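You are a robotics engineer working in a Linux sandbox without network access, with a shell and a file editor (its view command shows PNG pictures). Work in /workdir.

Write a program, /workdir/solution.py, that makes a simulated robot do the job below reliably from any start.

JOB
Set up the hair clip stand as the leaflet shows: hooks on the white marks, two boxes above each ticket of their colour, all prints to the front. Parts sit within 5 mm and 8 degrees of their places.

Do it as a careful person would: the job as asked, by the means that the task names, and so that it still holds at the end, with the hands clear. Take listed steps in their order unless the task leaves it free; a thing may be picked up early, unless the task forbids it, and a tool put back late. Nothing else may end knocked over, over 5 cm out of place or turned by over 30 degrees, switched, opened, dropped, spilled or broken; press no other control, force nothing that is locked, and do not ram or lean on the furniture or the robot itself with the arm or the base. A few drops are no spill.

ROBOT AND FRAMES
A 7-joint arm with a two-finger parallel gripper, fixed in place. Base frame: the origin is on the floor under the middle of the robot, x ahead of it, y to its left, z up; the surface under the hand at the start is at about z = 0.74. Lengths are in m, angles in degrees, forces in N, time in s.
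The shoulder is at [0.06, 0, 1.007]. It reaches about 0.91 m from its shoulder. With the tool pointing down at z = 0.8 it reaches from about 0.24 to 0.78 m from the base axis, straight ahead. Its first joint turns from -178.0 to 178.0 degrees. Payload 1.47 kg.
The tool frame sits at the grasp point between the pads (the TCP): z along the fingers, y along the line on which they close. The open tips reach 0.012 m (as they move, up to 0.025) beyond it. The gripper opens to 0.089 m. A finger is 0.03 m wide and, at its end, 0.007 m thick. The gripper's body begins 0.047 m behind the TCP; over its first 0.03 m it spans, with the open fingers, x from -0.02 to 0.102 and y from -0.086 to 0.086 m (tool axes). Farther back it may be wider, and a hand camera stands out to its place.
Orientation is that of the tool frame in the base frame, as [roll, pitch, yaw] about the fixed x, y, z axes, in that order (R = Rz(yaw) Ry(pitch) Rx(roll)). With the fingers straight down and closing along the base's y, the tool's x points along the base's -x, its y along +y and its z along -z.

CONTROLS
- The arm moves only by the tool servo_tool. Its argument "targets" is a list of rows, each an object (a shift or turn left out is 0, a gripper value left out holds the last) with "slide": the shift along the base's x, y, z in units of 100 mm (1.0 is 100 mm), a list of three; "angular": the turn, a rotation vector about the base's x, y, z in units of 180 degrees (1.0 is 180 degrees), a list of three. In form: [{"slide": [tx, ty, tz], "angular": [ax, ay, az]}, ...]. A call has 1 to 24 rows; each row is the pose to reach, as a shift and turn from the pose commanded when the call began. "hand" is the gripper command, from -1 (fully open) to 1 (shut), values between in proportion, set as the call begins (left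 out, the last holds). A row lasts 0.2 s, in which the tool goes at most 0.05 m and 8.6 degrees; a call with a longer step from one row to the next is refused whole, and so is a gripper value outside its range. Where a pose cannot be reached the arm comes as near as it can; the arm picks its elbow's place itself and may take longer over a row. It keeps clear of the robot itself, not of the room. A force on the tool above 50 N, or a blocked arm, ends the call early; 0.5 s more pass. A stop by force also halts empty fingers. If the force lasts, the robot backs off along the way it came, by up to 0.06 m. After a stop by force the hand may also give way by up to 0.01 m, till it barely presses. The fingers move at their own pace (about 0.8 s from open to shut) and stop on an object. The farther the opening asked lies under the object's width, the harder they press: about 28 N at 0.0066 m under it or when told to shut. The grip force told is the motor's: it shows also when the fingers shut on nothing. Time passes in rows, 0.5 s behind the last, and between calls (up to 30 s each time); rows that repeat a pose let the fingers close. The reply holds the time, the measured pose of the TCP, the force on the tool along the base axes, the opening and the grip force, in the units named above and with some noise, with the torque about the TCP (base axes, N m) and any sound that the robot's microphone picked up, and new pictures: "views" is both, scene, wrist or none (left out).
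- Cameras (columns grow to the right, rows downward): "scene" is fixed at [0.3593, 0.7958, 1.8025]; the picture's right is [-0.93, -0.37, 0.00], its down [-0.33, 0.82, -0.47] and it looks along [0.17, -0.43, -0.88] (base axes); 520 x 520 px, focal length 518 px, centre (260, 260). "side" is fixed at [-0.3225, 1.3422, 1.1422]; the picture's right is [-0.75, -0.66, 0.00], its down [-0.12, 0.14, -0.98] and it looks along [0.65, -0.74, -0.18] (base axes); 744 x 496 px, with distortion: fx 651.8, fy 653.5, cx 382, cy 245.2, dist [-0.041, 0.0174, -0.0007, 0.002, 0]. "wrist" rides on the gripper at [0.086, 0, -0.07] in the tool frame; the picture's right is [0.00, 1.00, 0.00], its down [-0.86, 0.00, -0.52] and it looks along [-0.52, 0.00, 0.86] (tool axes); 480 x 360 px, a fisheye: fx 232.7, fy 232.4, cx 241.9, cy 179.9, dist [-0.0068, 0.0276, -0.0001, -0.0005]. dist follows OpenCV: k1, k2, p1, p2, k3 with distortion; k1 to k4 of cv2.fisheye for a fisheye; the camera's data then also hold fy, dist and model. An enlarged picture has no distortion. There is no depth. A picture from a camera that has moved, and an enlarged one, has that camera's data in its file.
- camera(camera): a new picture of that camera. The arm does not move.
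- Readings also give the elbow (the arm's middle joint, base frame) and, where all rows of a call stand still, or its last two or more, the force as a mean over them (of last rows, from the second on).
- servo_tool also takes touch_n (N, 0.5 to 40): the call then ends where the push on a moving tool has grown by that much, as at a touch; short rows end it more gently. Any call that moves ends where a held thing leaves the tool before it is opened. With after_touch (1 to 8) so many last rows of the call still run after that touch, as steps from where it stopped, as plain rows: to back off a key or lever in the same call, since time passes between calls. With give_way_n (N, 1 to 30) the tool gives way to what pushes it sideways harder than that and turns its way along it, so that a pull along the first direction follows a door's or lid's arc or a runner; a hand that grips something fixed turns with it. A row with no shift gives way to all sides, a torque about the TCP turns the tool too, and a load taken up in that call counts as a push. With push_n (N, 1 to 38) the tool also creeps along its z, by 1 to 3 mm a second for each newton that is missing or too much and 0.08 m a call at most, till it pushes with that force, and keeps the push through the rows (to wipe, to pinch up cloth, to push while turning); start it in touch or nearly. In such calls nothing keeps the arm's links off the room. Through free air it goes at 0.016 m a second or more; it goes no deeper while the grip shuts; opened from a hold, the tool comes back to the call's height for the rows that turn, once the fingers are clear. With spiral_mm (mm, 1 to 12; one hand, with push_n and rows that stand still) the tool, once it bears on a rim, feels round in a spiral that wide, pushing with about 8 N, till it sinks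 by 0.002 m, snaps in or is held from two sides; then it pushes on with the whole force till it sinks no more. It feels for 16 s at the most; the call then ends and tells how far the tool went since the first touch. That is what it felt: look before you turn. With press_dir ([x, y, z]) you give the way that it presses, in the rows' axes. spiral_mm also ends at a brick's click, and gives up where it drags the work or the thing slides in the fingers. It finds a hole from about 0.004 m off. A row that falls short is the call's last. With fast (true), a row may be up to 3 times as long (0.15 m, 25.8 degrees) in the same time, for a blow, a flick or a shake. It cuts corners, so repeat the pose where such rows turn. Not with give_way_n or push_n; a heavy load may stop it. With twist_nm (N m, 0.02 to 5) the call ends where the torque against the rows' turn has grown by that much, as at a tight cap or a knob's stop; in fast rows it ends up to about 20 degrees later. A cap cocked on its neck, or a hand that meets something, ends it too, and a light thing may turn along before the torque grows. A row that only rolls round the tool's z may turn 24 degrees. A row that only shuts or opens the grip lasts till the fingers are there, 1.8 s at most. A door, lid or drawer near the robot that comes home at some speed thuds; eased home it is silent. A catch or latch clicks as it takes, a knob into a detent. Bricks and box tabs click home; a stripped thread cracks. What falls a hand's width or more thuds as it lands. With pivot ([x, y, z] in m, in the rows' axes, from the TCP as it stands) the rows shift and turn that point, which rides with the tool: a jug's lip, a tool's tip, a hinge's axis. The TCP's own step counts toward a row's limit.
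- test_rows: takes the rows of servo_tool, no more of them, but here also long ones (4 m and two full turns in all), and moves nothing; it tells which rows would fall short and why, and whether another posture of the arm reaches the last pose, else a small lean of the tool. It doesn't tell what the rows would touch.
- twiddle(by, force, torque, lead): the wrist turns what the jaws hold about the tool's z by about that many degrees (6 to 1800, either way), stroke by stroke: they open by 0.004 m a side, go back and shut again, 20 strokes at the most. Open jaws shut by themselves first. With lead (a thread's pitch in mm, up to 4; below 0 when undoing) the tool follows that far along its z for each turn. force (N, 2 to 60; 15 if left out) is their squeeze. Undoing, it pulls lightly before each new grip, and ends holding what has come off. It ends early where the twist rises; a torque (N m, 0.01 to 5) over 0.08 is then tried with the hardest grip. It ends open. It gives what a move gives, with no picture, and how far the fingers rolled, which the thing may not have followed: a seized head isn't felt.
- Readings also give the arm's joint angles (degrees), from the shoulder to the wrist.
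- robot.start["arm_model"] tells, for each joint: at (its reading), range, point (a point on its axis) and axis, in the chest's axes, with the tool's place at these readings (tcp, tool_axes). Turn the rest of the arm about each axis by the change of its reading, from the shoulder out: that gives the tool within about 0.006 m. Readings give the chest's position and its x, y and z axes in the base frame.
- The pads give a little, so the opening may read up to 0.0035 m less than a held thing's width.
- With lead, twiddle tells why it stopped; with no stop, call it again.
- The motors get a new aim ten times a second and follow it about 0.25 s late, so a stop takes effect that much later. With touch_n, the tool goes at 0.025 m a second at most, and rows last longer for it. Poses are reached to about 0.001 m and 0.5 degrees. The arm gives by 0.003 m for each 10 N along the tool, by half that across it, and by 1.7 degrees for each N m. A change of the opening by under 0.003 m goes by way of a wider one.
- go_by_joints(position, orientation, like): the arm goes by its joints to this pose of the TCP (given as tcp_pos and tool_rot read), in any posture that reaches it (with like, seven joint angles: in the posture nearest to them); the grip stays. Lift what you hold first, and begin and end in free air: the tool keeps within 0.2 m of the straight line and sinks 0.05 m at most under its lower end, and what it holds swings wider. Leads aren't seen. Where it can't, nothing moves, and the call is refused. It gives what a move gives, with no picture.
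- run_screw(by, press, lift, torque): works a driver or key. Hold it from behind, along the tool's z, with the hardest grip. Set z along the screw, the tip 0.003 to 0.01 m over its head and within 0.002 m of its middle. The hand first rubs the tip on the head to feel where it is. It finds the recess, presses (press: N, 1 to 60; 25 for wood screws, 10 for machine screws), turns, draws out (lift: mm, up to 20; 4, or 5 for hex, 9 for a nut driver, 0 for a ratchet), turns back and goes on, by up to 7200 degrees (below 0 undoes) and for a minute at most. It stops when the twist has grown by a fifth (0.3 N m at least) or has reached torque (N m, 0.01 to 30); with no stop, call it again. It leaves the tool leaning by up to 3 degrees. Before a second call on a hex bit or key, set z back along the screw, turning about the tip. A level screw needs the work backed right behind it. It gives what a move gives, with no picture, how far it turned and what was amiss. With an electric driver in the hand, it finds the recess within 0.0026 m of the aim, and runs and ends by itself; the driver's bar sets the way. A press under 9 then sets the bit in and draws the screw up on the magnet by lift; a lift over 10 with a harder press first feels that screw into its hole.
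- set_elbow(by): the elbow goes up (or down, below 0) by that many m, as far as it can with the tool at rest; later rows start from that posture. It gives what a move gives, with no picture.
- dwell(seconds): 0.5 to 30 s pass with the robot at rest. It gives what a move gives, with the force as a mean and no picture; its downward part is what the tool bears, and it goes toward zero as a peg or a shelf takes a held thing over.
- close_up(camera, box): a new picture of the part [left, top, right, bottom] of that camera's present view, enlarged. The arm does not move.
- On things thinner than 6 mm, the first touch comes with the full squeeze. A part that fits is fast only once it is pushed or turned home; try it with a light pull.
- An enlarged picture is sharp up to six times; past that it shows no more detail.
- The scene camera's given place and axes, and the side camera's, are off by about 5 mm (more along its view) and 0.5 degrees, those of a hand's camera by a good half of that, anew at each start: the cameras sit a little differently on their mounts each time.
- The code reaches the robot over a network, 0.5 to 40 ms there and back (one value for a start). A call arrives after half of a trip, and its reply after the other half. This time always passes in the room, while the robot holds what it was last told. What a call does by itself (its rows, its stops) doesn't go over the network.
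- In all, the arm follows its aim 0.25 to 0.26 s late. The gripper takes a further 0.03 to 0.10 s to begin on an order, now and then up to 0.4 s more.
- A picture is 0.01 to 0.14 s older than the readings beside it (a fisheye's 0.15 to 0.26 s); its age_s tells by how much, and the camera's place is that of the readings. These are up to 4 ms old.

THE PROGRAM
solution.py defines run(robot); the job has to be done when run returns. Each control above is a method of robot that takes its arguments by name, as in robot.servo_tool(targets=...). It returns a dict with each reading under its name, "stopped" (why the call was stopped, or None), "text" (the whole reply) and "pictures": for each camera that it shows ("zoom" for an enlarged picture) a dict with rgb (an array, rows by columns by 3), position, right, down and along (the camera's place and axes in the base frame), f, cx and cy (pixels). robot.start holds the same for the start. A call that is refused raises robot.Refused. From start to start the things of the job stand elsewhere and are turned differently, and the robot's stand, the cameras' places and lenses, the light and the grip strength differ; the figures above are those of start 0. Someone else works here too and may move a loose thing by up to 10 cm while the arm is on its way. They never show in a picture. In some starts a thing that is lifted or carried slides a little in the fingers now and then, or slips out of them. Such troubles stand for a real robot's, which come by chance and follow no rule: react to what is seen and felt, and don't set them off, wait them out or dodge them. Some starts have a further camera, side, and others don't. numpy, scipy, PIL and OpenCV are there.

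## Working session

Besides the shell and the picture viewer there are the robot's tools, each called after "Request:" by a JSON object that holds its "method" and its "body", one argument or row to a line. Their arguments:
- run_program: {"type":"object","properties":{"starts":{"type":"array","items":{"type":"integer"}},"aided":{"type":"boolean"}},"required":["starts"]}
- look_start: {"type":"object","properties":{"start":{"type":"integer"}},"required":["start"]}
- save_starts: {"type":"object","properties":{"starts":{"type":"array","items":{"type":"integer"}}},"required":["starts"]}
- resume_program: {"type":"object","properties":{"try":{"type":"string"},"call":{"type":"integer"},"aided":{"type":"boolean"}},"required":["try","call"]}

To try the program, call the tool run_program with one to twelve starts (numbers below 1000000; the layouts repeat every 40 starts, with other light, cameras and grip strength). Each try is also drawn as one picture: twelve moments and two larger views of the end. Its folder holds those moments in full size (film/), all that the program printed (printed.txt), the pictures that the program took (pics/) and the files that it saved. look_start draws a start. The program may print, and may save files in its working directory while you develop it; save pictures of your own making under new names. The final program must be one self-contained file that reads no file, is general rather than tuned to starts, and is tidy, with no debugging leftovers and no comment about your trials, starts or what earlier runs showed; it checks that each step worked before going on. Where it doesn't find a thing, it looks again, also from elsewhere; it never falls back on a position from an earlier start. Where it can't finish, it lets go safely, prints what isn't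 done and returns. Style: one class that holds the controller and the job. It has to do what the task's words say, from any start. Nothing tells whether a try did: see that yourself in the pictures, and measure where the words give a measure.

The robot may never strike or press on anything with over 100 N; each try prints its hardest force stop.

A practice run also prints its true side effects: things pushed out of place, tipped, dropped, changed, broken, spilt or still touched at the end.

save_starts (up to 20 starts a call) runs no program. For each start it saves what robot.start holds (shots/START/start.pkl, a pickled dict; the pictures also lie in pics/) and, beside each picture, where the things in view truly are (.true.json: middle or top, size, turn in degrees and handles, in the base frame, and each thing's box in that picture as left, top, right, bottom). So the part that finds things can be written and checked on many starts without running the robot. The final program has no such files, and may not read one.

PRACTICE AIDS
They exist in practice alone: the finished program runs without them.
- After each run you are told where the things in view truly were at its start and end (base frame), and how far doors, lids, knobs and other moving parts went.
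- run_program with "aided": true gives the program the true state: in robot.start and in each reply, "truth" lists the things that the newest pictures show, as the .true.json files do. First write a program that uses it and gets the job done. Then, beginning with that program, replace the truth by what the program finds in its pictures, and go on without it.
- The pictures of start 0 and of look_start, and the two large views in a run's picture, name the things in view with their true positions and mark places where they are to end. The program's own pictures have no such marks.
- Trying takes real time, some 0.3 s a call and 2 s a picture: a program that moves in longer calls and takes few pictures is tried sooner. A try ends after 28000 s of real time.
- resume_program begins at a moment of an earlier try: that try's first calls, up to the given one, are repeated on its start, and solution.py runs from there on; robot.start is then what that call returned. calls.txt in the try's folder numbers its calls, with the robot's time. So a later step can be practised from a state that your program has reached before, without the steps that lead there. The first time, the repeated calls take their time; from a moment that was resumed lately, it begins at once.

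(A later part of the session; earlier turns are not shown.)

```bash
cd /workdir; ls; cat build.sh; wc -l src/*.py dev/*.py; cat src/a_geometry.py
```

```text
build.sh
dev
layouts.py
pics
runs
shots
solution.py
src
start0
v
#!/bin/bash
cd /workdir
if [ "$1" = final ]; then cat src/[a-y]_*.py src/z_run.py > solution.py
else cat src/[a-y]_*.py dev/overlay.py $1 > solution.py
 sed -i "s/^def say(\*a): .*/OUT=open('trace.txt','w')\ndef say(*a): print(f'[{Dev.now:.0f}]',*a,file=OUT,flush=True)/" solution.py
fi
python3 -c "import time;t=time.time();exec(open('solution.py').read());print('load',round(time.time()-t,1))"; rm -rf ov trace.txt
  194 src/a_geometry.py
  111 src/b_shapes.py
   43 src/c_vision.py
  114 src/d_fit.py
  148 src/e_find.py
   67 src/f_grips.py
  393 src/g_job.py
   62 dev/base.py
   38 dev/data.py
    3 dev/env.py
   28 dev/geo.py
   19 dev/kin.py
   19 dev/m_hook.py
   24 dev/m_hook2.py
   18 dev/m_stand.py
   14 dev/m_stand2.py
  108 dev/meas.py
   14 dev/mont.py
   57 dev/overlay.py
 1474 total
"""Sets up the hair clip stand: bar, hooks, two rows of boxes, header sign.

Lengths are in mm and angles in degrees; a pose is a 4 x 4 matrix in the base frame.
Parts are found by their colours in views from above, measured by fitting their edges in
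the hand camera's pictures, and looked at again before each grasp and after each release.
"""
import itertools
from types import SimpleNamespace as Record

import cv2
import numpy as np
from scipy.spatial.transform import Rotation

TABLE_Z = 740.0


# ---------------------------------------------------------------- geometry

def shift(x=0.0, y=0.0, z=0.0):
    pose = np.eye(4)
    pose[:3, 3] = x, y, z
    return pose


def turn(axis, degrees):
    pose = np.eye(4)
    pose[:3, :3] = Rotation.from_euler(axis, degrees, degrees=True).as_matrix()
    return pose


def from_step(step):
    """The pose for a shift (mm) and a rotation vector (radians)."""
    pose = shift(*step[:3])
    pose[:3, :3] = Rotation.from_rotvec(step[3:]).as_matrix()
    return pose


def to_step(pose):
    return np.r_[pose[:3, 3], Rotation.from_matrix(pose[:3, :3]).as_rotvec()]


def invert(pose):
    return np.linalg.inv(pose)


def apply(pose, points):
    return np.asarray(points, float) @ pose[:3, :3].T + pose[:3, 3]


def unit(vectors):
    return vectors / np.maximum(np.linalg.norm(vectors, axis=-1, keepdims=True), 1e-9)


def difference(a, b):
    """How far apart two poses are: (mm, degrees)."""
    step = to_step(invert(a) @ b)
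    return np.linalg.norm(step[:3]), np.degrees(np.linalg.norm(step[3:]))


def blend(a, b, share):
    return a @ from_step(share * to_step(invert(a) @ b))


def block(x0, x1, y0, y1, z0, z1):
    """A cuboid as its low and its high corner."""
    return np.sort(np.array([[x0, y0, z0], [x1, y1, z1]], float), axis=0)


def solids(pose, blocks):
    """Cuboids set at a pose, as the poses of their middles and their half sizes."""
    blocks = np.asarray(blocks)
    middles = np.tile(np.eye(4), (len(blocks), 1, 1))
    middles[:, :3, 3] = blocks.mean(1)
    return pose[..., None, :, :] @ middles, (blocks[:, 1] - blocks[:, 0]) / 2


def distance_to(points, obstacles):
    """Distances of points (..., 3) to each obstacle (..., obstacles)."""
    poses, halves = obstacles
    local = (points @ np.concatenate(poses[:, :3, :3], axis=1)).reshape(points.shape[:-1] + (-1, 3))
    local -= np.einsum('oji,oj->oi', poses[:, :3, :3], poses[:, :3, 3])
    return np.linalg.norm(np.maximum(np.abs(local) - halves, 0), axis=-1)


def clearance(poses, blocks, obstacles, enough=40.0):
    """For each pose, the least gap between the blocks set there and the obstacles."""
    middles, halves = solids(np.asarray(poses), blocks)
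    near = distance_to(middles[..., :3, 3], obstacles) - np.linalg.norm(halves, axis=1)[:, None] < enough
    which, own, other = np.nonzero(near)
    a, b, half_a, half_b = middles[which, own], obstacles[0][other], halves[own], obstacles[1][other]
    rot = a[:, :3, :3].transpose(0, 2, 1) @ b[:, :3, :3]
    off = np.einsum('nji,nj->ni', a[:, :3, :3], b[:, :3, 3] - a[:, :3, 3])
    size = np.abs(rot)
    gap = np.maximum((np.abs(off) - half_a - np.einsum('nij,nj->ni', size, half_b)).max(1),
                     (np.abs(np.einsum('nji,nj->ni', rot, off)) - half_b
                      - np.einsum('nji,nj->ni', size, half_a)).max(1))
    for i, j in itertools.product(range(3), repeat=2):
        i1, i2, j1, j2 = (i + 1) % 3, (i + 2) % 3, (j + 1) % 3, (j + 2) % 3
        length = np.hypot(rot[:, i1, j], rot[:, i2, j])
        apart = (np.abs(off[:, i2] * rot[:, i1, j] - off[:, i1] * rot[:, i2, j])
                 - half_a[:, i1] * size[:, i2, j] - half_a[:, i2] * size[:, i1, j]
                 - half_b[:, j1] * size[:, i, j2] - half_b[:, j2] * size[:, i, j1])
        gap = np.where(length > 0.05, np.maximum(gap, apart / np.maximum(length, 0.05)), gap)
    least = np.full(len(middles), enough)
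    np.minimum.at(least, which, gap)
    return least


def hidden(points, eye, blocks):
    """Which points have one of the blocks between them and the eye."""
    ray = eye - points
    ray = np.where(np.abs(ray) < 1e-6, 1e-6, ray)[:, None]
    low = (blocks[:, 0] + 0.2 - points[:, None]) / ray
    high = (blocks[:, 1] - 0.2 - points[:, None]) / ray
    enter, leave = np.minimum(low, high).max(2), np.maximum(low, high).min(2)
    return ((enter < leave) & (leave > 0) & (enter < 1)).any(1)


# ---------------------------------------------------------------- arm

def read_arm(start):
    """The arm's joint axes and tool at the start readings, in the base frame."""
    model, chest, tool = start['arm_model'], np.eye(4), np.eye(4)
    chest[:3, :3], chest[:3, 3] = np.transpose(start['chest axes']), np.multiply(start['chest position'], 1000)
    tool[:3, :3] = Rotation.from_matrix(np.transpose(model['tool_axes'])).as_matrix()
    tool[:3, 3] = np.multiply(model['tcp'], 1000)
    points = apply(chest, np.multiply(model['point'], 1000))
    return Record(at=np.array(model['at']), limits=np.array(model['range']), points=points, shoulder=points[0],
                  axes=unit(np.array(model['axis']) @ chest[:3, :3].T), tool=chest @ tool)


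def forward(arm, joints):
    """Tool poses, joint places and joint axes for rows of joint angles."""
    frame = np.tile(np.eye(4), (len(joints), 1, 1))
    points, axes = [], []
    for point, axis, angle in zip(arm.points, arm.axes, np.radians(joints - arm.at).T[..., None, None]):
        points.append(frame[:, :3, :3] @ point + frame[:, :3, 3])
        axes.append(frame[:, :3, :3] @ axis)
        spin = np.zeros((4, 4))
        spin[:3, :3] = np.cross(np.eye(3), axis)
        spin[:3, 3] = -spin[:3, :3] @ point
        frame = frame @ (np.eye(4) + np.sin(angle) * spin + (1 - np.cos(angle)) * (spin @ spin))
    return frame @ arm.tool, np.stack(points, 1), np.stack(axes, 1)


def inverse(arm, poses, joints):
    """Joint angles for the poses, from a guess whose third joint is kept, and their strain.

    The strain grows near joint limits and the stretched arm, and is infinite out of reach.
    """
    joints, free = np.array(joints, float), [0, 1, 3, 4, 5, 6]
    for _ in range(25):
        tool, points, axes = forward(arm, joints)
        spin = Rotation.from_matrix(poses[:, :3, :3] @ tool[:, :3, :3].transpose(0, 2, 1)).as_rotvec()
        error = np.hstack([(poses[:, :3, 3] - tool[:, :3, 3]) / 300, spin])
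        if np.abs(error).max() < 1e-4:
            break
        rates = np.concatenate([np.cross(axes, tool[:, None, :3, 3] - points) / 300, axes], axis=2)[:, free]
        step = np.linalg.solve(rates @ rates.transpose(0, 2, 1) + 1e-3 * np.eye(6), rates @ error[..., None])[..., 0]
        joints[:, free] += np.degrees(step / np.maximum(1, np.abs(step).max(1, keepdims=True) / 0.5))
        joints[:, 3] = np.maximum(joints[:, 3], 28)
        joints[:, [0, 4, 6]] = (joints[:, [0, 4, 6]] + 180) % 360 - 180
    room = np.minimum(joints - arm.limits[:, 0], arm.limits[:, 1] - joints).min(1)
    strain = (np.maximum(0, 25 - room) / 8 + np.maximum(0, 50 - joints[:, 3]) / 6 + np.abs(joints[:, 2]) / 60
              + np.maximum(0, 25 - joints[:, 5]) / 20 + np.maximum(0, np.abs(joints[:, 4]) - 60) / 30)
    return joints, np.where((np.abs(error).max(1) < 1e-3) & (room > 4), strain, np.inf)


def postures(arm, poses, swings=(0, -40, 40, -80, 80)):
    """For each pose, the easiest posture among several swings of the elbow, and its strain."""
    poses = np.asarray(poses)
    wrist = poses[:, :3, 3] - 150 * poses[:, :3, 2] - arm.shoulder
    heading = np.degrees(np.arctan2(wrist[:, 1], wrist[:, 0]))
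    best, least = np.zeros((len(poses), 7)), np.full(len(poses), np.inf)
    for swing in swings:
        todo = np.nonzero((least > 0.2 + abs(swing) / 60) & (np.linalg.norm(wrist, axis=1) < 760))[0]
        if len(todo):
            guess = np.tile([0.0, 10, swing, 100, 0, 70, 0], (len(todo), 1))
            guess[:, 0] = heading[todo] - 0.7 * swing
            guess[:, 6] = heading[todo] - np.degrees(np.arctan2(-poses[todo, 0, 1], poses[todo, 1, 1])) - 180
            joints, strain = inverse(arm, poses[todo], guess)
            better = strain < least[todo]
            best[todo[better]], least[todo[better]] = joints[better], strain[better]
    return best, least


def arm_clearance(arm, joints, obstacles):
    """The least gap between the arm's links and the obstacles, for rows of joint angles."""
    _, points, _ = forward(arm, joints)
    elbow, wrist, flange = points[:, 3], points[:, 5], points[:, 6]
    spine = np.stack([elbow + share * (wrist - elbow) for share in (0, 0.25, 0.5, 0.75, 1)] + [flange], 1)
    return distance_to(spine, obstacles).min((1, 2)) - 70
```

```bash
cd /workdir; cat src/b_shapes.py src/c_vision.py src/d_fit.py
```

```text
# ---------------------------------------------------------------- shapes

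def fingertip(opening):
    """How far the fingertips reach beyond the TCP."""
    return np.sqrt(55 ** 2 - (opening / 2 - 9) ** 2) - 30


def hand_blocks(opening):
    """The gripper and its camera, in the tool frame."""
    pad, tip = opening / 2, fingertip(opening)
    blocks = [block(-22, 22, -56, 56, -77, -47), block(-40, 40, -56, 56, -175, -77),
              block(-58, -25, -25, 25, -130, -75), block(68, 104, -17, 17, -98, -48),
              block(40, 85, -10, 10, -150, -88)]
    for side in (-1, 1):
        blocks += [block(-15, 15, side * pad, side * (pad + 7), tip - 10, tip),
                   block(-16, 16, side * pad, side * (pad + 14), tip - 37, tip - 10),
                   block(-18, 18, side * pad, side * (pad + 28), tip - 53, tip - 37),
                   block(-14, 14, side * pad, side * (pad + 42), -95, tip - 53)]
    return np.array(blocks)


def inside(points, blocks, margin=0.0):
    """For each point and block, whether the point lies in the block."""
    return ((points[:, None] > blocks[:, 0] - margin) & (points[:, None] < blocks[:, 1] + margin)).all(2)


def make_shape(painted, mirror=(), lines=(), rods=(), unseen=()):
    """A part's model: coloured blocks, and points along the edges that a picture can show.

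    mirror lists blocks that are there on both sides of x = 0, rods are (from, to, radius),
    and unseen blocks count for collisions only.
    """
    painted = list(painted) + [(colour, np.sort(b * [side, 1, 1], axis=0)) for colour, b in mirror for side in (-1, 1)]
    blocks = np.array([b for _, b in painted])
    segments = [(a, b, 0, False) for a, b in lines]
    segments += [(a, b, side * radius, False) for a, b, radius in rods for side in (-1, 1)]
    for corners in blocks:
        corners = np.array(list(itertools.product(*corners.T)))
        segments += [(corners[i], corners[i | bit], 0, True) for i in range(8) for bit in (1, 2, 4) if not i & bit]
    edges = []
    for a, b, radius, of_block in segments:
        span = np.subtract(b, a, dtype=float)
        count = int(np.ceil(1.5 * np.sqrt(np.linalg.norm(span))))
        points = a + (np.arange(count)[:, None] + 0.5) / count * span
        if of_block:
            across = 0.3 * np.eye(3)[span == 0]
            filled = sum(inside(points + np.dot(signs, across), blocks).any(1).astype(int)
                         for signs in itertools.product((-1, 1), repeat=2))
            points = points[(filled % 2 == 1) & (np.linalg.norm(span) > 2.5)]
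        edges += [np.r_[point, unit(span), radius] for point in points]
    edges, body = np.array(edges), np.array(list(blocks) + list(unseen))
    middle = (edges[:, :3].min(0) + edges[:, :3].max(0)) / 2
    return Record(blocks=blocks, colours=[colour for colour, _ in painted], body=body, rods=rods,
                  middle=middle, points=edges[:, :3], tangents=edges[:, 3:6], radii=edges[:, 6])


def ring(radius, y, z):
    points = [(radius * np.cos(a), y, z + radius * np.sin(a)) for a in np.linspace(0, 2 * np.pi, 17)]
    return list(zip(points, points[1:]))


def band(x):
    corners = [(x, -4, -11), (x, -4, 11), (x, 4, 11), (x, 4, -11)]
    return list(zip(corners, corners[1:] + corners[:1]))


NUMBERS = itertools.count()
MARKS = (-85.0, 0.0, 85.0)
ROD = np.array([(0, -8, -22.2), (0, -78.5, -13.5), (0, -89, -10)])
HOLE_Z = 89.0

# Every part's front is its -y side. The bar's origin is its middle, a hook's the top of
# its clip, and every other part's the middle of its foot.
SHAPES = {
    'stand': make_shape(
        [('white', block(-150, 150, -70, 75, 0, 10)), ('red', block(-150, 150, -75, -70, 0, 35.7))],
        mirror=[('white', b) for b in (
            block(122.5, 143.2, 34.8, 65.7, 10, 200), block(122.5, 143.2, 46.2, 52.6, 200, 219.5),
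            block(122.5, 143.2, 57.8, 65.7, 200, 219.5), block(136.6, 143.2, 52.6, 57.8, 200, 219.5),
            block(122.5, 143.2, 20.4, 34.8, 142.3, 150), block(122.5, 143.2, 20.4, 25.8, 150, 168),
            block(136.6, 143.2, 25.8, 34.8, 150, 168))]),
    'bar': make_shape(
        [('white', block(-4, 4, -4, 4, -11, 11))],
        mirror=[('black', block(4, 81, -4, 4, -11, 11)), ('white', block(81, 89, -4, 4, -11, 11)),
                ('black', block(89, 135, -4, 4, -11, 11))],
        lines=[line for x in MARKS for side in (-4, 4) for line in band(x + side)]),
    'hook': make_shape(
        [('white', block(-13, 13, -7.8, 7.8, -4, 0)), (None, block(-13, 13, -7.8, -4.2, -29.5, -4)),
         (None, block(-13, 13, 4.2, 7.8, -27, -4))],
        rods=[(a, b, 1.65) for a, b in zip(ROD, ROD[1:])],
        unseen=[block(-2, 2, -28, -8, -24, -18), block(-2, 2, -60, -28, -21.5, -14), block(-2, 2, -90, -60, -17.5, -8.5)]),
    'box': make_shape([('own', block(-28, 28, -8, 8, 0, 72)), ('own', block(-28, 28, -1, 1, 72, 101))],
                      lines=ring(5.8, -1, HOLE_Z) + ring(5.8, 1, HOLE_Z)),
    'sign': make_shape([('sign', block(-135, 135, -2, 2, 0, 62))]),
    'bar holder': make_shape([('brown', block(-141, 141, -18.5, 18.5, 0, 10))]),
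    'hook holder': make_shape([('brown', block(-85, 85, -50, 30, 0, 8)), (None, block(-85, 85, -4, 4, 8, 45))]),
    'carton': make_shape([('brown', block(-33.5, 33.5, -133, 133, 0, 32))]),
    'sign holder': make_shape([('brown', block(-141, 141, -16.5, 16.5, 0, 20))]),
    'leaflet': make_shape([('white', block(-220, 220, -15, 15, 0, 4))],
                          unseen=[block(-230, 230, 21 * k - 22, 150, 0, 47 * (k + 1)) for k in range(6)]),
}


def new_part(kind, pose, colour=None):
    return Record(number=next(NUMBERS), kind=kind, shape=SHAPES[kind], pose=pose, colour=colour, mounted=False)


def middle_of(part):
    return apply(part.pose, part.shape.middle)


# ---------------------------------------------------------------- pictures

def read_view(picture):
    """A picture with its camera's given pose and lens."""
    given = shift(*np.multiply(picture['position'], 1000))
    axes = np.transpose([picture['right'], picture['down'], picture['along']])
    given[:3, :3] = Rotation.from_matrix(axes).as_matrix()
    return Record(rgb=picture['rgb'], given=given, camera=given,
                  focal=np.array([picture['f'], picture.get('fy', picture['f'])]),
                  centre=np.array([picture['cx'], picture['cy']]) - 0.5,
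                  fisheye=picture['dist'] if picture.get('model') == 'fisheye' else None)


def to_pixels(view, local):
    """Pixels of points given in the camera's axes."""
    if view.fisheye is None:
        return local[..., :2] / np.maximum(local[..., 2:], 1e-3) * view.focal + view.centre
    radius = np.maximum(np.hypot(local[..., :1], local[..., 1:2]), 1e-6)
    angle = np.minimum(np.arctan2(radius, local[..., 2:]), 1.5)
    bent = angle * np.polyval(np.r_[view.fisheye[::-1], 1], angle ** 2)
    return local[..., :2] * bent / radius * view.focal + view.centre


def project(view, points):
    return to_pixels(view, apply(invert(view.camera), points))


def sample(image, pixels):
    """An image's values at a grid of pixels; zero outside it."""
    return cv2.remap(image, pixels.astype(np.float32), None, cv2.INTER_LINEAR)


def large_patches(mask, least_area):
    _, labels, stats, _ = cv2.connectedComponentsWithStats(mask.astype(np.uint8))
    return mask & (stats[labels, cv2.CC_STAT_AREA] > least_area)


def table_pixels(rgb):
    """The large green patches of a picture."""
    red, green, blue = np.log(cv2.GaussianBlur(rgb, (0, 0), 2).astype(np.float32) + 6).transpose(2, 0, 1)
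    return large_patches((2 * green - red - blue > 0.2) & (green > red - 0.03), 0.015 * red.size)


# ---------------------------------------------------------------- measuring by edges

def in_picture(view, points):
    """Which points the view shows, unless a part hides them: in the frame and clear of the hand."""
    pixels, size = project(view, points), np.array(view.rgb.shape[1::-1])
    local, tool = apply(invert(view.camera), points), invert(view.tool)
    hand = hand_blocks(view.opening)[np.r_[0, 5:13]] + np.array([[-2.5], [2.5]])
    return ((pixels > 4).all(1) & (pixels < size - 5).all(1) & (unit(local)[:, 2] > 0.52)
            & ~hidden(apply(tool, points), apply(tool, view.camera[:3, 3]), hand))


def in_sight(view, points, parts):
    """Which points the view shows, with these parts in the way."""
    seen = in_picture(view, points)
    for part in parts:
        back = invert(part.pose)
        seen[seen] = ~hidden(apply(back, points[seen]), apply(back, view.camera[:3, 3]), part.shape.blocks)
    return seen


def outline(view, part):
    """A part's edge points and their directions in the base frame, as the view sees them."""
    points, tangents = apply(part.pose, part.shape.points), part.shape.tangents @ part.pose[:3, :3].T
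    return points + unit(np.cross(tangents, points - view.camera[:3, 3])) * part.shape.radii[:, None], tangents


def nearest_edges(view, pixels, normals, reach):
    """Offsets along the normals to the likeliest edges within reach, and their contrasts."""
    if not hasattr(view, 'smooth'):
        view.smooth = cv2.GaussianBlur(np.sqrt(view.rgb.astype(np.float32) + 4), (0, 0), 0.7)
    offsets = np.arange(-np.ceil(reach) - 1, np.ceil(reach) + 1.1, 0.5)
    along = normals[:, ::-1] * [-1, 1]
    profile = sum(sample(view.smooth, (pixels + side * along)[:, None] + offsets[:, None] * normals[:, None])
                  for side in (-1.5, 0, 1.5)) / 3
    slope, offsets = np.linalg.norm(profile[:, 2:] - profile[:, :-2], axis=2), offsets[2:-2]
    before, here, after = slope[:, :-2], slope[:, 1:-1], slope[:, 2:]
    merit = ((here >= before) & (here > after)) * np.sqrt(here) * np.exp(-(offsets / reach) ** 2)
    best = np.arange(len(pixels)), merit.argmax(1)
    bend = np.minimum(before[best] - 2 * here[best] + after[best], -1e-6)
    between = np.clip(0.25 * (before[best] - after[best]) / bend, -0.25, 0.25)
    return offsets[best[1]] + between, here[best] * (merit[best] > 0)


def match_edges(view, part, seen, reach):
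    """Matches the seen edge points to the picture, searching `reach` mm to each side."""
    points, tangents = (array[seen] for array in outline(view, part))
    local = apply(invert(view.camera), points)
    pixels = to_pixels(view, local)
    rates = np.stack([to_pixels(view, local + 0.1 * axis) - pixels for axis in np.eye(3)], 2) / 0.1
    along = np.einsum('nij,nj->ni', rates, tangents @ view.camera[:3, :3])
    normals = unit(along)[:, ::-1] * [-1, 1]
    rates = np.einsum('ni,nij->nj', normals, rates)
    scale = np.linalg.norm(rates, axis=1)
    offsets, contrast = nearest_edges(view, pixels, normals, np.clip(reach * np.median(scale), 2, 25))
    keep = np.linalg.norm(along, axis=1) > 0.25 * scale
    return Record(points=points[keep], local=local[keep], rates=rates[keep], scale=scale[keep],
                  offsets=offsets[keep], contrast=contrast[keep])


def fit_edges(parts, views, slack, others=(), axes=np.eye(3), mount_slack=None, reaches=(5, 4, 3, 2, 1.5, 1, 1)):
    """Moves the parts till their edges lie on the pictures' edges.

    slack tells how far off a part may be along and about the axes (mm, degrees). With
    mount_slack, the camera's place on the hand is fitted too and its change is returned.
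    Each part gets `support`, the share of its visible edges found, and `seen`, their number.
    """
    to_radians = np.r_[1, 1, 1, np.radians([1, 1, 1])]
    spread = np.r_[np.tile(slack * to_radians, len(parts)), (mount_slack or [1e-6] * 6) * to_radians]
    total, mount, seen = np.zeros(len(spread)), np.eye(4), {}
    for number, reach in enumerate(reaches):
        rows, offsets, weights, widths = [], [], [], []
        for (i, part), (j, view) in itertools.product(enumerate(parts), enumerate(views)):
            if number % 3 == 0:
                seen[i, j] = in_sight(view, outline(view, part)[0], [*parts, *others])
            if seen[i, j].sum() < 3:
                continue
            match = match_edges(view, part, seen[i, j], reach)
            pull, row = match.rates @ view.camera[:3, :3].T, np.zeros((len(match.offsets), len(spread)))
            row[:, 6 * i:6 * i + 6] = np.hstack([pull @ axes, np.cross(match.points - middle_of(part), pull) @ axes])
            row[:, -6:] = -np.hstack([match.rates, np.cross(match.local, match.rates)])
            rows.append(row)
            offsets.append(match.offsets)
            weights.append(np.clip(match.contrast / 0.4, 0, 1) * (match.contrast > 0.08))
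            widths.append(np.maximum(0.6, 0.25 * reach * match.scale))
        if not rows:
            break
        rows, offsets, weights, widths = map(np.concatenate, (rows, offsets, weights, widths))
        step = np.zeros(len(spread))
        for softening in (3, 2, 1, 1):
            weighted = rows.T * (0.3 * weights / (widths ** 2 + ((offsets - rows @ step) / softening) ** 2))
            step = np.linalg.solve(weighted @ rows + np.diag(spread ** -2), weighted @ offsets - total / spread ** 2)
        total += step
        for part, own in zip(parts, step.reshape(-1, 6)):
            middle = middle_of(part)
            part.pose = shift(*middle) @ from_step(np.r_[axes @ own[:3], axes @ own[3:]]) @ shift(*-middle) @ part.pose
        mount = mount @ from_step(step[-6:])
        for view in views:
            view.camera = view.camera @ from_step(step[-6:])
    for part in parts:
        part.support, part.seen = edge_support(part, views, [*parts, *others])
    return mount


def edge_support(part, views, parts):
    """The share of a part's visible edges that the pictures show in place, and their number."""
    found = []
    for view in views:
        seen = in_sight(view, outline(view, part)[0], parts)
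        if seen.sum() >= 3:
            match = match_edges(view, part, seen, 1)
            found += list((match.contrast > 0.12) & (np.abs(match.offsets) < np.maximum(0.9, 0.5 * match.scale)))
    return (np.mean(found) if found else 0.0), len(found)
```

```bash
cd /workdir; cat src/e_find.py src/f_grips.py
```

```text
# ---------------------------------------------------------------- finding by colours

# Each colour as log(red / green), log(blue / green) and log(brightness), against the table's.
PALETTE = [('table', 0.02, 0.0, -0.1), ('white', 0.17, 0.17, 0.45), ('black', 0.1, 0.17, -1.2),
           ('brown', 0.45, -0.17, -0.35), ('red', 0.66, -0.08, 0.1), ('orange', 0.7, -0.48, 0.0),
           ('purple', 0.45, 0.66, -0.1), ('pink', 0.76, 0.4, 0.1), ('magenta', 1.15, 0.6, -0.2)]
BOX_COLOURS = ('pink', 'purple', 'orange')


def colour_maps(rgb, usual_table):
    """For each colour, how well each pixel matches it (0 to 1), judged against the table nearby."""
    logs = np.log(cv2.GaussianBlur(rgb, (0, 0), 0.7).astype(np.float32) + 4)
    table = table_pixels(rgb)
    typical = np.median(logs[table], axis=0) if table.mean() > 0.03 else np.log(np.float32(usual_table) + 4)
    weight = cv2.erode(table.astype(np.float32), np.ones((7, 7)))[..., None]
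    nearby = cv2.blur(cv2.blur(np.dstack([(logs - typical) * weight, weight]), (71, 71)), (71, 71))
    logs = logs - typical - nearby[..., :3] / (nearby[..., 3:] + 0.05)
    red, blue, light = logs[..., 0] - logs[..., 1], logs[..., 2] - logs[..., 1], logs.mean(2)
    misses = np.array([np.sqrt((red - r) ** 2 + (blue - b) ** 2 + 0.06 * (light - l) ** 2) for _, r, b, l in PALETTE])
    shares = np.exp((misses.min(0) - misses) / 0.04)
    maps = dict(zip([name for name, *_ in PALETTE], shares / shares.sum(0)))
    maps['sign'] = maps['magenta'] + maps['pink'] + maps['red'] + 0.8 * maps['white']
    return maps


def open_pixels(view, covered=()):
    """1 where the view shows the room, 0 on the hand, on the covered parts and off the lens."""
    rows, columns = np.indices(view.rgb.shape[:2])
    mask = np.ones(rows.shape, np.float32)
    if view.fisheye is not None:
        mask[np.hypot(columns - view.centre[0], rows - view.centre[1]) > 1.04 * view.focal[0]] = 0
    grid = np.array(list(itertools.product(np.linspace(0, 1, 5), repeat=3)))
    bodies = [(view.tool, hand_blocks(view.opening)[np.r_[0, 5:13]])] + [(p.pose, p.shape.blocks) for p in covered]
    for pose, blocks in bodies:
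        for low, high in blocks:
            local = apply(invert(view.camera) @ pose, low - 2 + grid * (high - low + 4))
            if (local[:, 2] > 5).any():
                pixels = np.clip(to_pixels(view, local[local[:, 2] > 5]), -5000, 5000).astype(np.int32)
                cv2.fillConvexPoly(mask, cv2.convexHull(pixels), 0)
    return mask


def colour_template(shape, rest, colour, gap):
    """Pairs of points just in and just out of a resting part, on a few levels: (point, (colour, within))."""
    random = np.random.default_rng(0)
    pieces = [(own, random.uniform(low, high, (800, 3))) for (low, high), own in zip(shape.blocks, shape.colours) if own]
    pieces += [('white', a + random.uniform(size=(800, 1)) * (b - a)) for a, b, _ in shape.rods]
    pieces = [(colour if own == 'own' else own, apply(rest, points)) for own, points in pieces]
    heights = np.concatenate([points[:, 2] for _, points in pieces])
    top, spacing = heights.max() - 1, max(3, np.ptp(heights) / 8)
    widths = np.array([np.linalg.norm(np.ptp(points[:, :2], axis=0)) for _, points in pieces])
    template, solid = [], shape.body if shape.rods else shape.blocks
    for (own, points), width in zip(pieces, widths):
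        points[:, 2] = np.maximum(top - np.round((top - points[:, 2]) / spacing) * spacing, heights.min() + 3)
        around = points + unit(random.normal(size=points.shape) * [1, 1, 0]) * random.uniform(gap, 3 * gap, (800, 1))
        valid = (inside(apply(invert(rest), points), solid, 1.5).any(1)
                 & ~inside(apply(invert(rest), around), solid, gap).any(1))
        for i in np.nonzero(valid)[0][:round(90 * width / widths.sum())]:
            template += [(points[i], (own, True)), (around[i], (own, False))]
    return template


def colour_evidence(views, grid, keys):
    """For each (colour, within), how well the grid's points fit being in or out of such a thing.

    A point through which any view shows bare table is empty.
    """
    pixels = [project(view, grid) for view in views]
    visible = np.array([sample(view.open, at) for view, at in zip(views, pixels)])

    def shown(colour):
        return visible * np.array([sample(view.colours[colour], at) for view, at in zip(views, pixels)])

    empty, count = shown('table').max(0), np.maximum(visible.sum(0), 1)
    return {(colour, within): shown(colour).sum(0) / count - 0.5 * empty if within
            else 0.5 * empty - (shown(colour) + 1 - visible).min(0) for colour, within in keys}


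def colour_search(views, template, centre, radius, step, yaws, count, allowed):
    """The best few (score, pose) for a template, turned and set at allowed places about the centre."""
    points = np.array([point for point, _ in template])
    half, rim = int(radius / step), int(np.hypot(points[:, 0], points[:, 1]).max() / step) + 2
    size, ticks = 2 * half + 1, np.arange(-half - rim, half + rim + 1) * step
    grid = np.dstack(np.meshgrid(centre[0] + ticks, centre[1] + ticks, [0], indexing='ij'))
    evidence = {z: colour_evidence(views, grid + [0, 0, z], {key for point, key in template if point[2] == z})
                for z in np.unique(points[:, 2])}
    layers = [evidence[point[2]][key] for point, key in template]
    places = grid[rim:-rim, rim:-rim]
    scores = np.tile(np.where(allowed(places + [0, 0, TABLE_Z]), 0, -9).astype(np.float32), (len(yaws), 1, 1))
    for score, yaw in zip(scores, yaws):
        cells = np.round(apply(turn('z', yaw), points)[:, :2] / step).astype(int) + rim
        for (i, j), layer in zip(cells, layers):
            cv2.scaleAdd(layer[i:i + size, j:j + size], 2 / len(layers), score, score)
    found = []
    for _ in range(count):
        k, i, j = np.unravel_index(scores.argmax(), scores.shape)
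        found.append((scores[k, i, j], shift(*places[i, j]) @ turn('z', yaws[k])))
        alike, span = np.abs((yaws - yaws[k] + 180) % 360 - 180) < 30, int(24 / step)
        scores[alike, max(0, i - span):i + span + 1, max(0, j - span):j + span + 1] = -9
    return found


def candidates(views, kind, colour, rest, centre, radius, allowed, count):
    """Likely places of a part that rests in the given way, each with its colour `score`."""
    shape, step = SHAPES[kind], min(radius / 60 + 1, 4 if kind == 'hook' else 8)
    rest = shift(*-apply(rest, shape.middle)[:2], TABLE_Z) @ rest
    coarse, fine = (colour_template(shape, rest, colour, gap) for gap in (max(4, step), 4))
    parts = []
    for score, pose in colour_search(views, coarse, centre, radius, step, np.arange(0, 360, 4), count, allowed):
        if score > 0.1:
            yaws = np.degrees(np.arctan2(pose[1, 0], pose[0, 0])) + np.arange(-8, 8.1, 1)
            (score, pose), = colour_search(views, fine, pose[:2, 3], 14, 2, yaws, 1, allowed)
            parts.append(new_part(kind, pose @ rest, colour))
            parts[-1].score = score
    return parts


def table_outline(views):
    """The corners of the table top as the views show it."""
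    ticks = np.arange(-1200, 1201, 10.0)
    grid = np.dstack(np.meshgrid(ticks, ticks, [TABLE_Z], indexing='ij'))
    green = colour_evidence(views, grid, [('table', True)])['table', True] > 0.3
    cells = grid[large_patches(cv2.erode(green.astype(np.uint8), np.ones((3, 3))) > 0, 100)]
    return cv2.convexHull(cells[:, :2].astype(np.float32))[:, 0]


def on_table(points, corners, margin):
    """Which points lie over the table, at least the margin in from its edge."""
    inward = unit(np.roll(corners, -1, axis=0) - corners)[:, ::-1] * [-1, 1]
    return (points[..., :2] @ inward.T - (corners * inward).sum(1) > margin).all(-1)


def bodies_of(parts):
    """The parts' collision blocks as obstacles."""
    return tuple(map(np.concatenate, zip(*[solids(part.pose, part.shape.body) for part in parts])))


HOLDERS = {'bar': 'bar holder', 'hook': 'hook holder', 'box': 'carton', 'sign': 'sign holder'}
RESTS = {'bar': [shift(z=13)], 'box': [shift(z=4)], 'sign': [shift(z=4)],
         'hook': [shift(z=49), shift(z=38) @ turn('x', 17), shift(z=29) @ turn('x', -5)]}
STANDING = [5, 5, 1.5, 0.2, 0.2, 3]
SLACKS = {'hook': [4, 4, 4, 8, 3, 4]}


def apart(a, b):
    return np.linalg.norm(middle_of(a) - middle_of(b)) > 22


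# ---------------------------------------------------------------- grips and routes

DOWN = turn('y', 180)
CLOSING = {'x': turn('z', 90) @ DOWN, 'y': DOWN, 'z': turn('x', 90) @ DOWN}


def make_grips(axis, face, gap, xs, ys, zs, pitches, rolls=(0,), cost=0.0):
    """Ways to pinch the block `face` of a part along one of its axes, with a cost for each.

    `hold` is the tool's pose in the held part. `reach` is its pose before the fingers close:
    with a roll, they stand askew and tip the part into line as they shut.
    """
    width = np.ptp(face[:, 'xyz'.index(axis)])
    tip = fingertip(width)
    pad = np.array(list(itertools.product(np.arange(-14, 15, 2.0), [0], tip - np.arange(1, 36, 2.0))))
    holds, reaches, costs = [], [], []
    for point, pitch in itertools.product(itertools.product(xs, ys, zs), pitches):
        hold = shift(*point) @ CLOSING[axis] @ turn('y', pitch) @ shift(z=5 - tip)
        touching = apply(hold, pad)[inside(apply(hold, pad), face[None])[:, 0]]
        if len(touching) < 20:
            continue
        off_middle = np.linalg.norm((touching.mean(0) - face.mean(0))[:2])
        for roll, flip in itertools.product(rolls, (np.eye(4), turn('z', 180))):
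            holds.append(hold @ flip)
            reaches.append(shift(*point) @ turn('x', roll) @ shift(*np.negative(point)) @ holds[-1])
            costs.append(cost + 100 / len(touching) + off_middle / 15 + abs(pitch) / 30 + abs(roll) / 5 + bool(roll))
    return Record(width=width, opening=width + 2 * gap, holds=np.array(holds), reaches=np.array(reaches),
                  costs=np.array(costs))


PITCHES = (0, -10, 10, -20, 20, -30, 30, -40, 40, -50, 50)
GRIPS = {
    'bar': [make_grips('y', block(-135, 135, -4, 4, -11, 11), 7, (0, -20, 20, -40, 40), [0], (-3, 0, 3, 6, 9),
                       PITCHES[:9], range(-42, 43, 7))],
    'hook': [make_grips('y', block(-13, 13, -7.8, 7.8, -27, 0), 5.5, (0, -4, 4, -8, 8), [0], (-9, -6, -3), PITCHES)],
    'box': [make_grips('x', block(-28, 28, -8, 8, 0, 72), 6, [0], (0, -4, 4), (58, 64), PITCHES)],
    'sign': [make_grips('y', block(-135, 135, -2, 2, 0, 62), 8, (0, -20, 20, -40, 40), [0], (44, 50), PITCHES)],
}
RELEASE_GAP = 4.0
BACK_OFF = 60.0
LIFTS = {'bar': 60, 'hook': 60, 'box': 110, 'sign': 45}
BAR_SEAT = shift(0, 30.3, 161)
HOOK_SEAT = shift(z=15)
SIGN_SEAT = shift(0, 55.2, 200)
ROWS = (-7.5, -30.5)


def upright(pose):
    """The pose with its tilt taken out."""
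    return shift(*pose[:3, 3]) @ turn('z', np.degrees(np.arctan2(pose[1, 0], pose[0, 0])))


def route_for(step, stand):
    """The poses that a step's part passes through: waiting, lined up, on its way, and in its place."""
    if step.kind == 'bar':
        return [stand.pose @ BAR_SEAT @ shift(0, y, z) for y, z in ((-12, 65), (-2, 23), (0, 23), (0, 0))]
    if step.kind == 'sign':
        return [stand.pose @ SIGN_SEAT @ shift(z=z) for z in (48, 24, 0)]
    if step.kind == 'hook':
        bar = apply(invert(stand.pose), step.base.part.pose[:3, 3]) if step.base.part else BAR_SEAT[:3, 3]
        return [stand.pose @ shift(bar[0] + step.x, bar[1], BAR_SEAT[2, 3] + z) @ HOOK_SEAT for z in (52, 30, 0)]
    rod = apply(invert(stand.pose) @ step.base.part.pose, ROD)[::-1]
    stops = [(rod[0, 1] - 28, 0), (rod[0, 1] - 8, 0), (rod[0, 1], 0), (rod[1, 1], 0.5), (step.y, 0), (step.y, -3.5)]
    return [stand.pose @ shift(np.interp(y, rod[:, 1], rod[:, 0]), y, np.interp(y, rod[:, 1], rod[:, 2]) - HOLE_Z + z)
            for y, z in stops]
```

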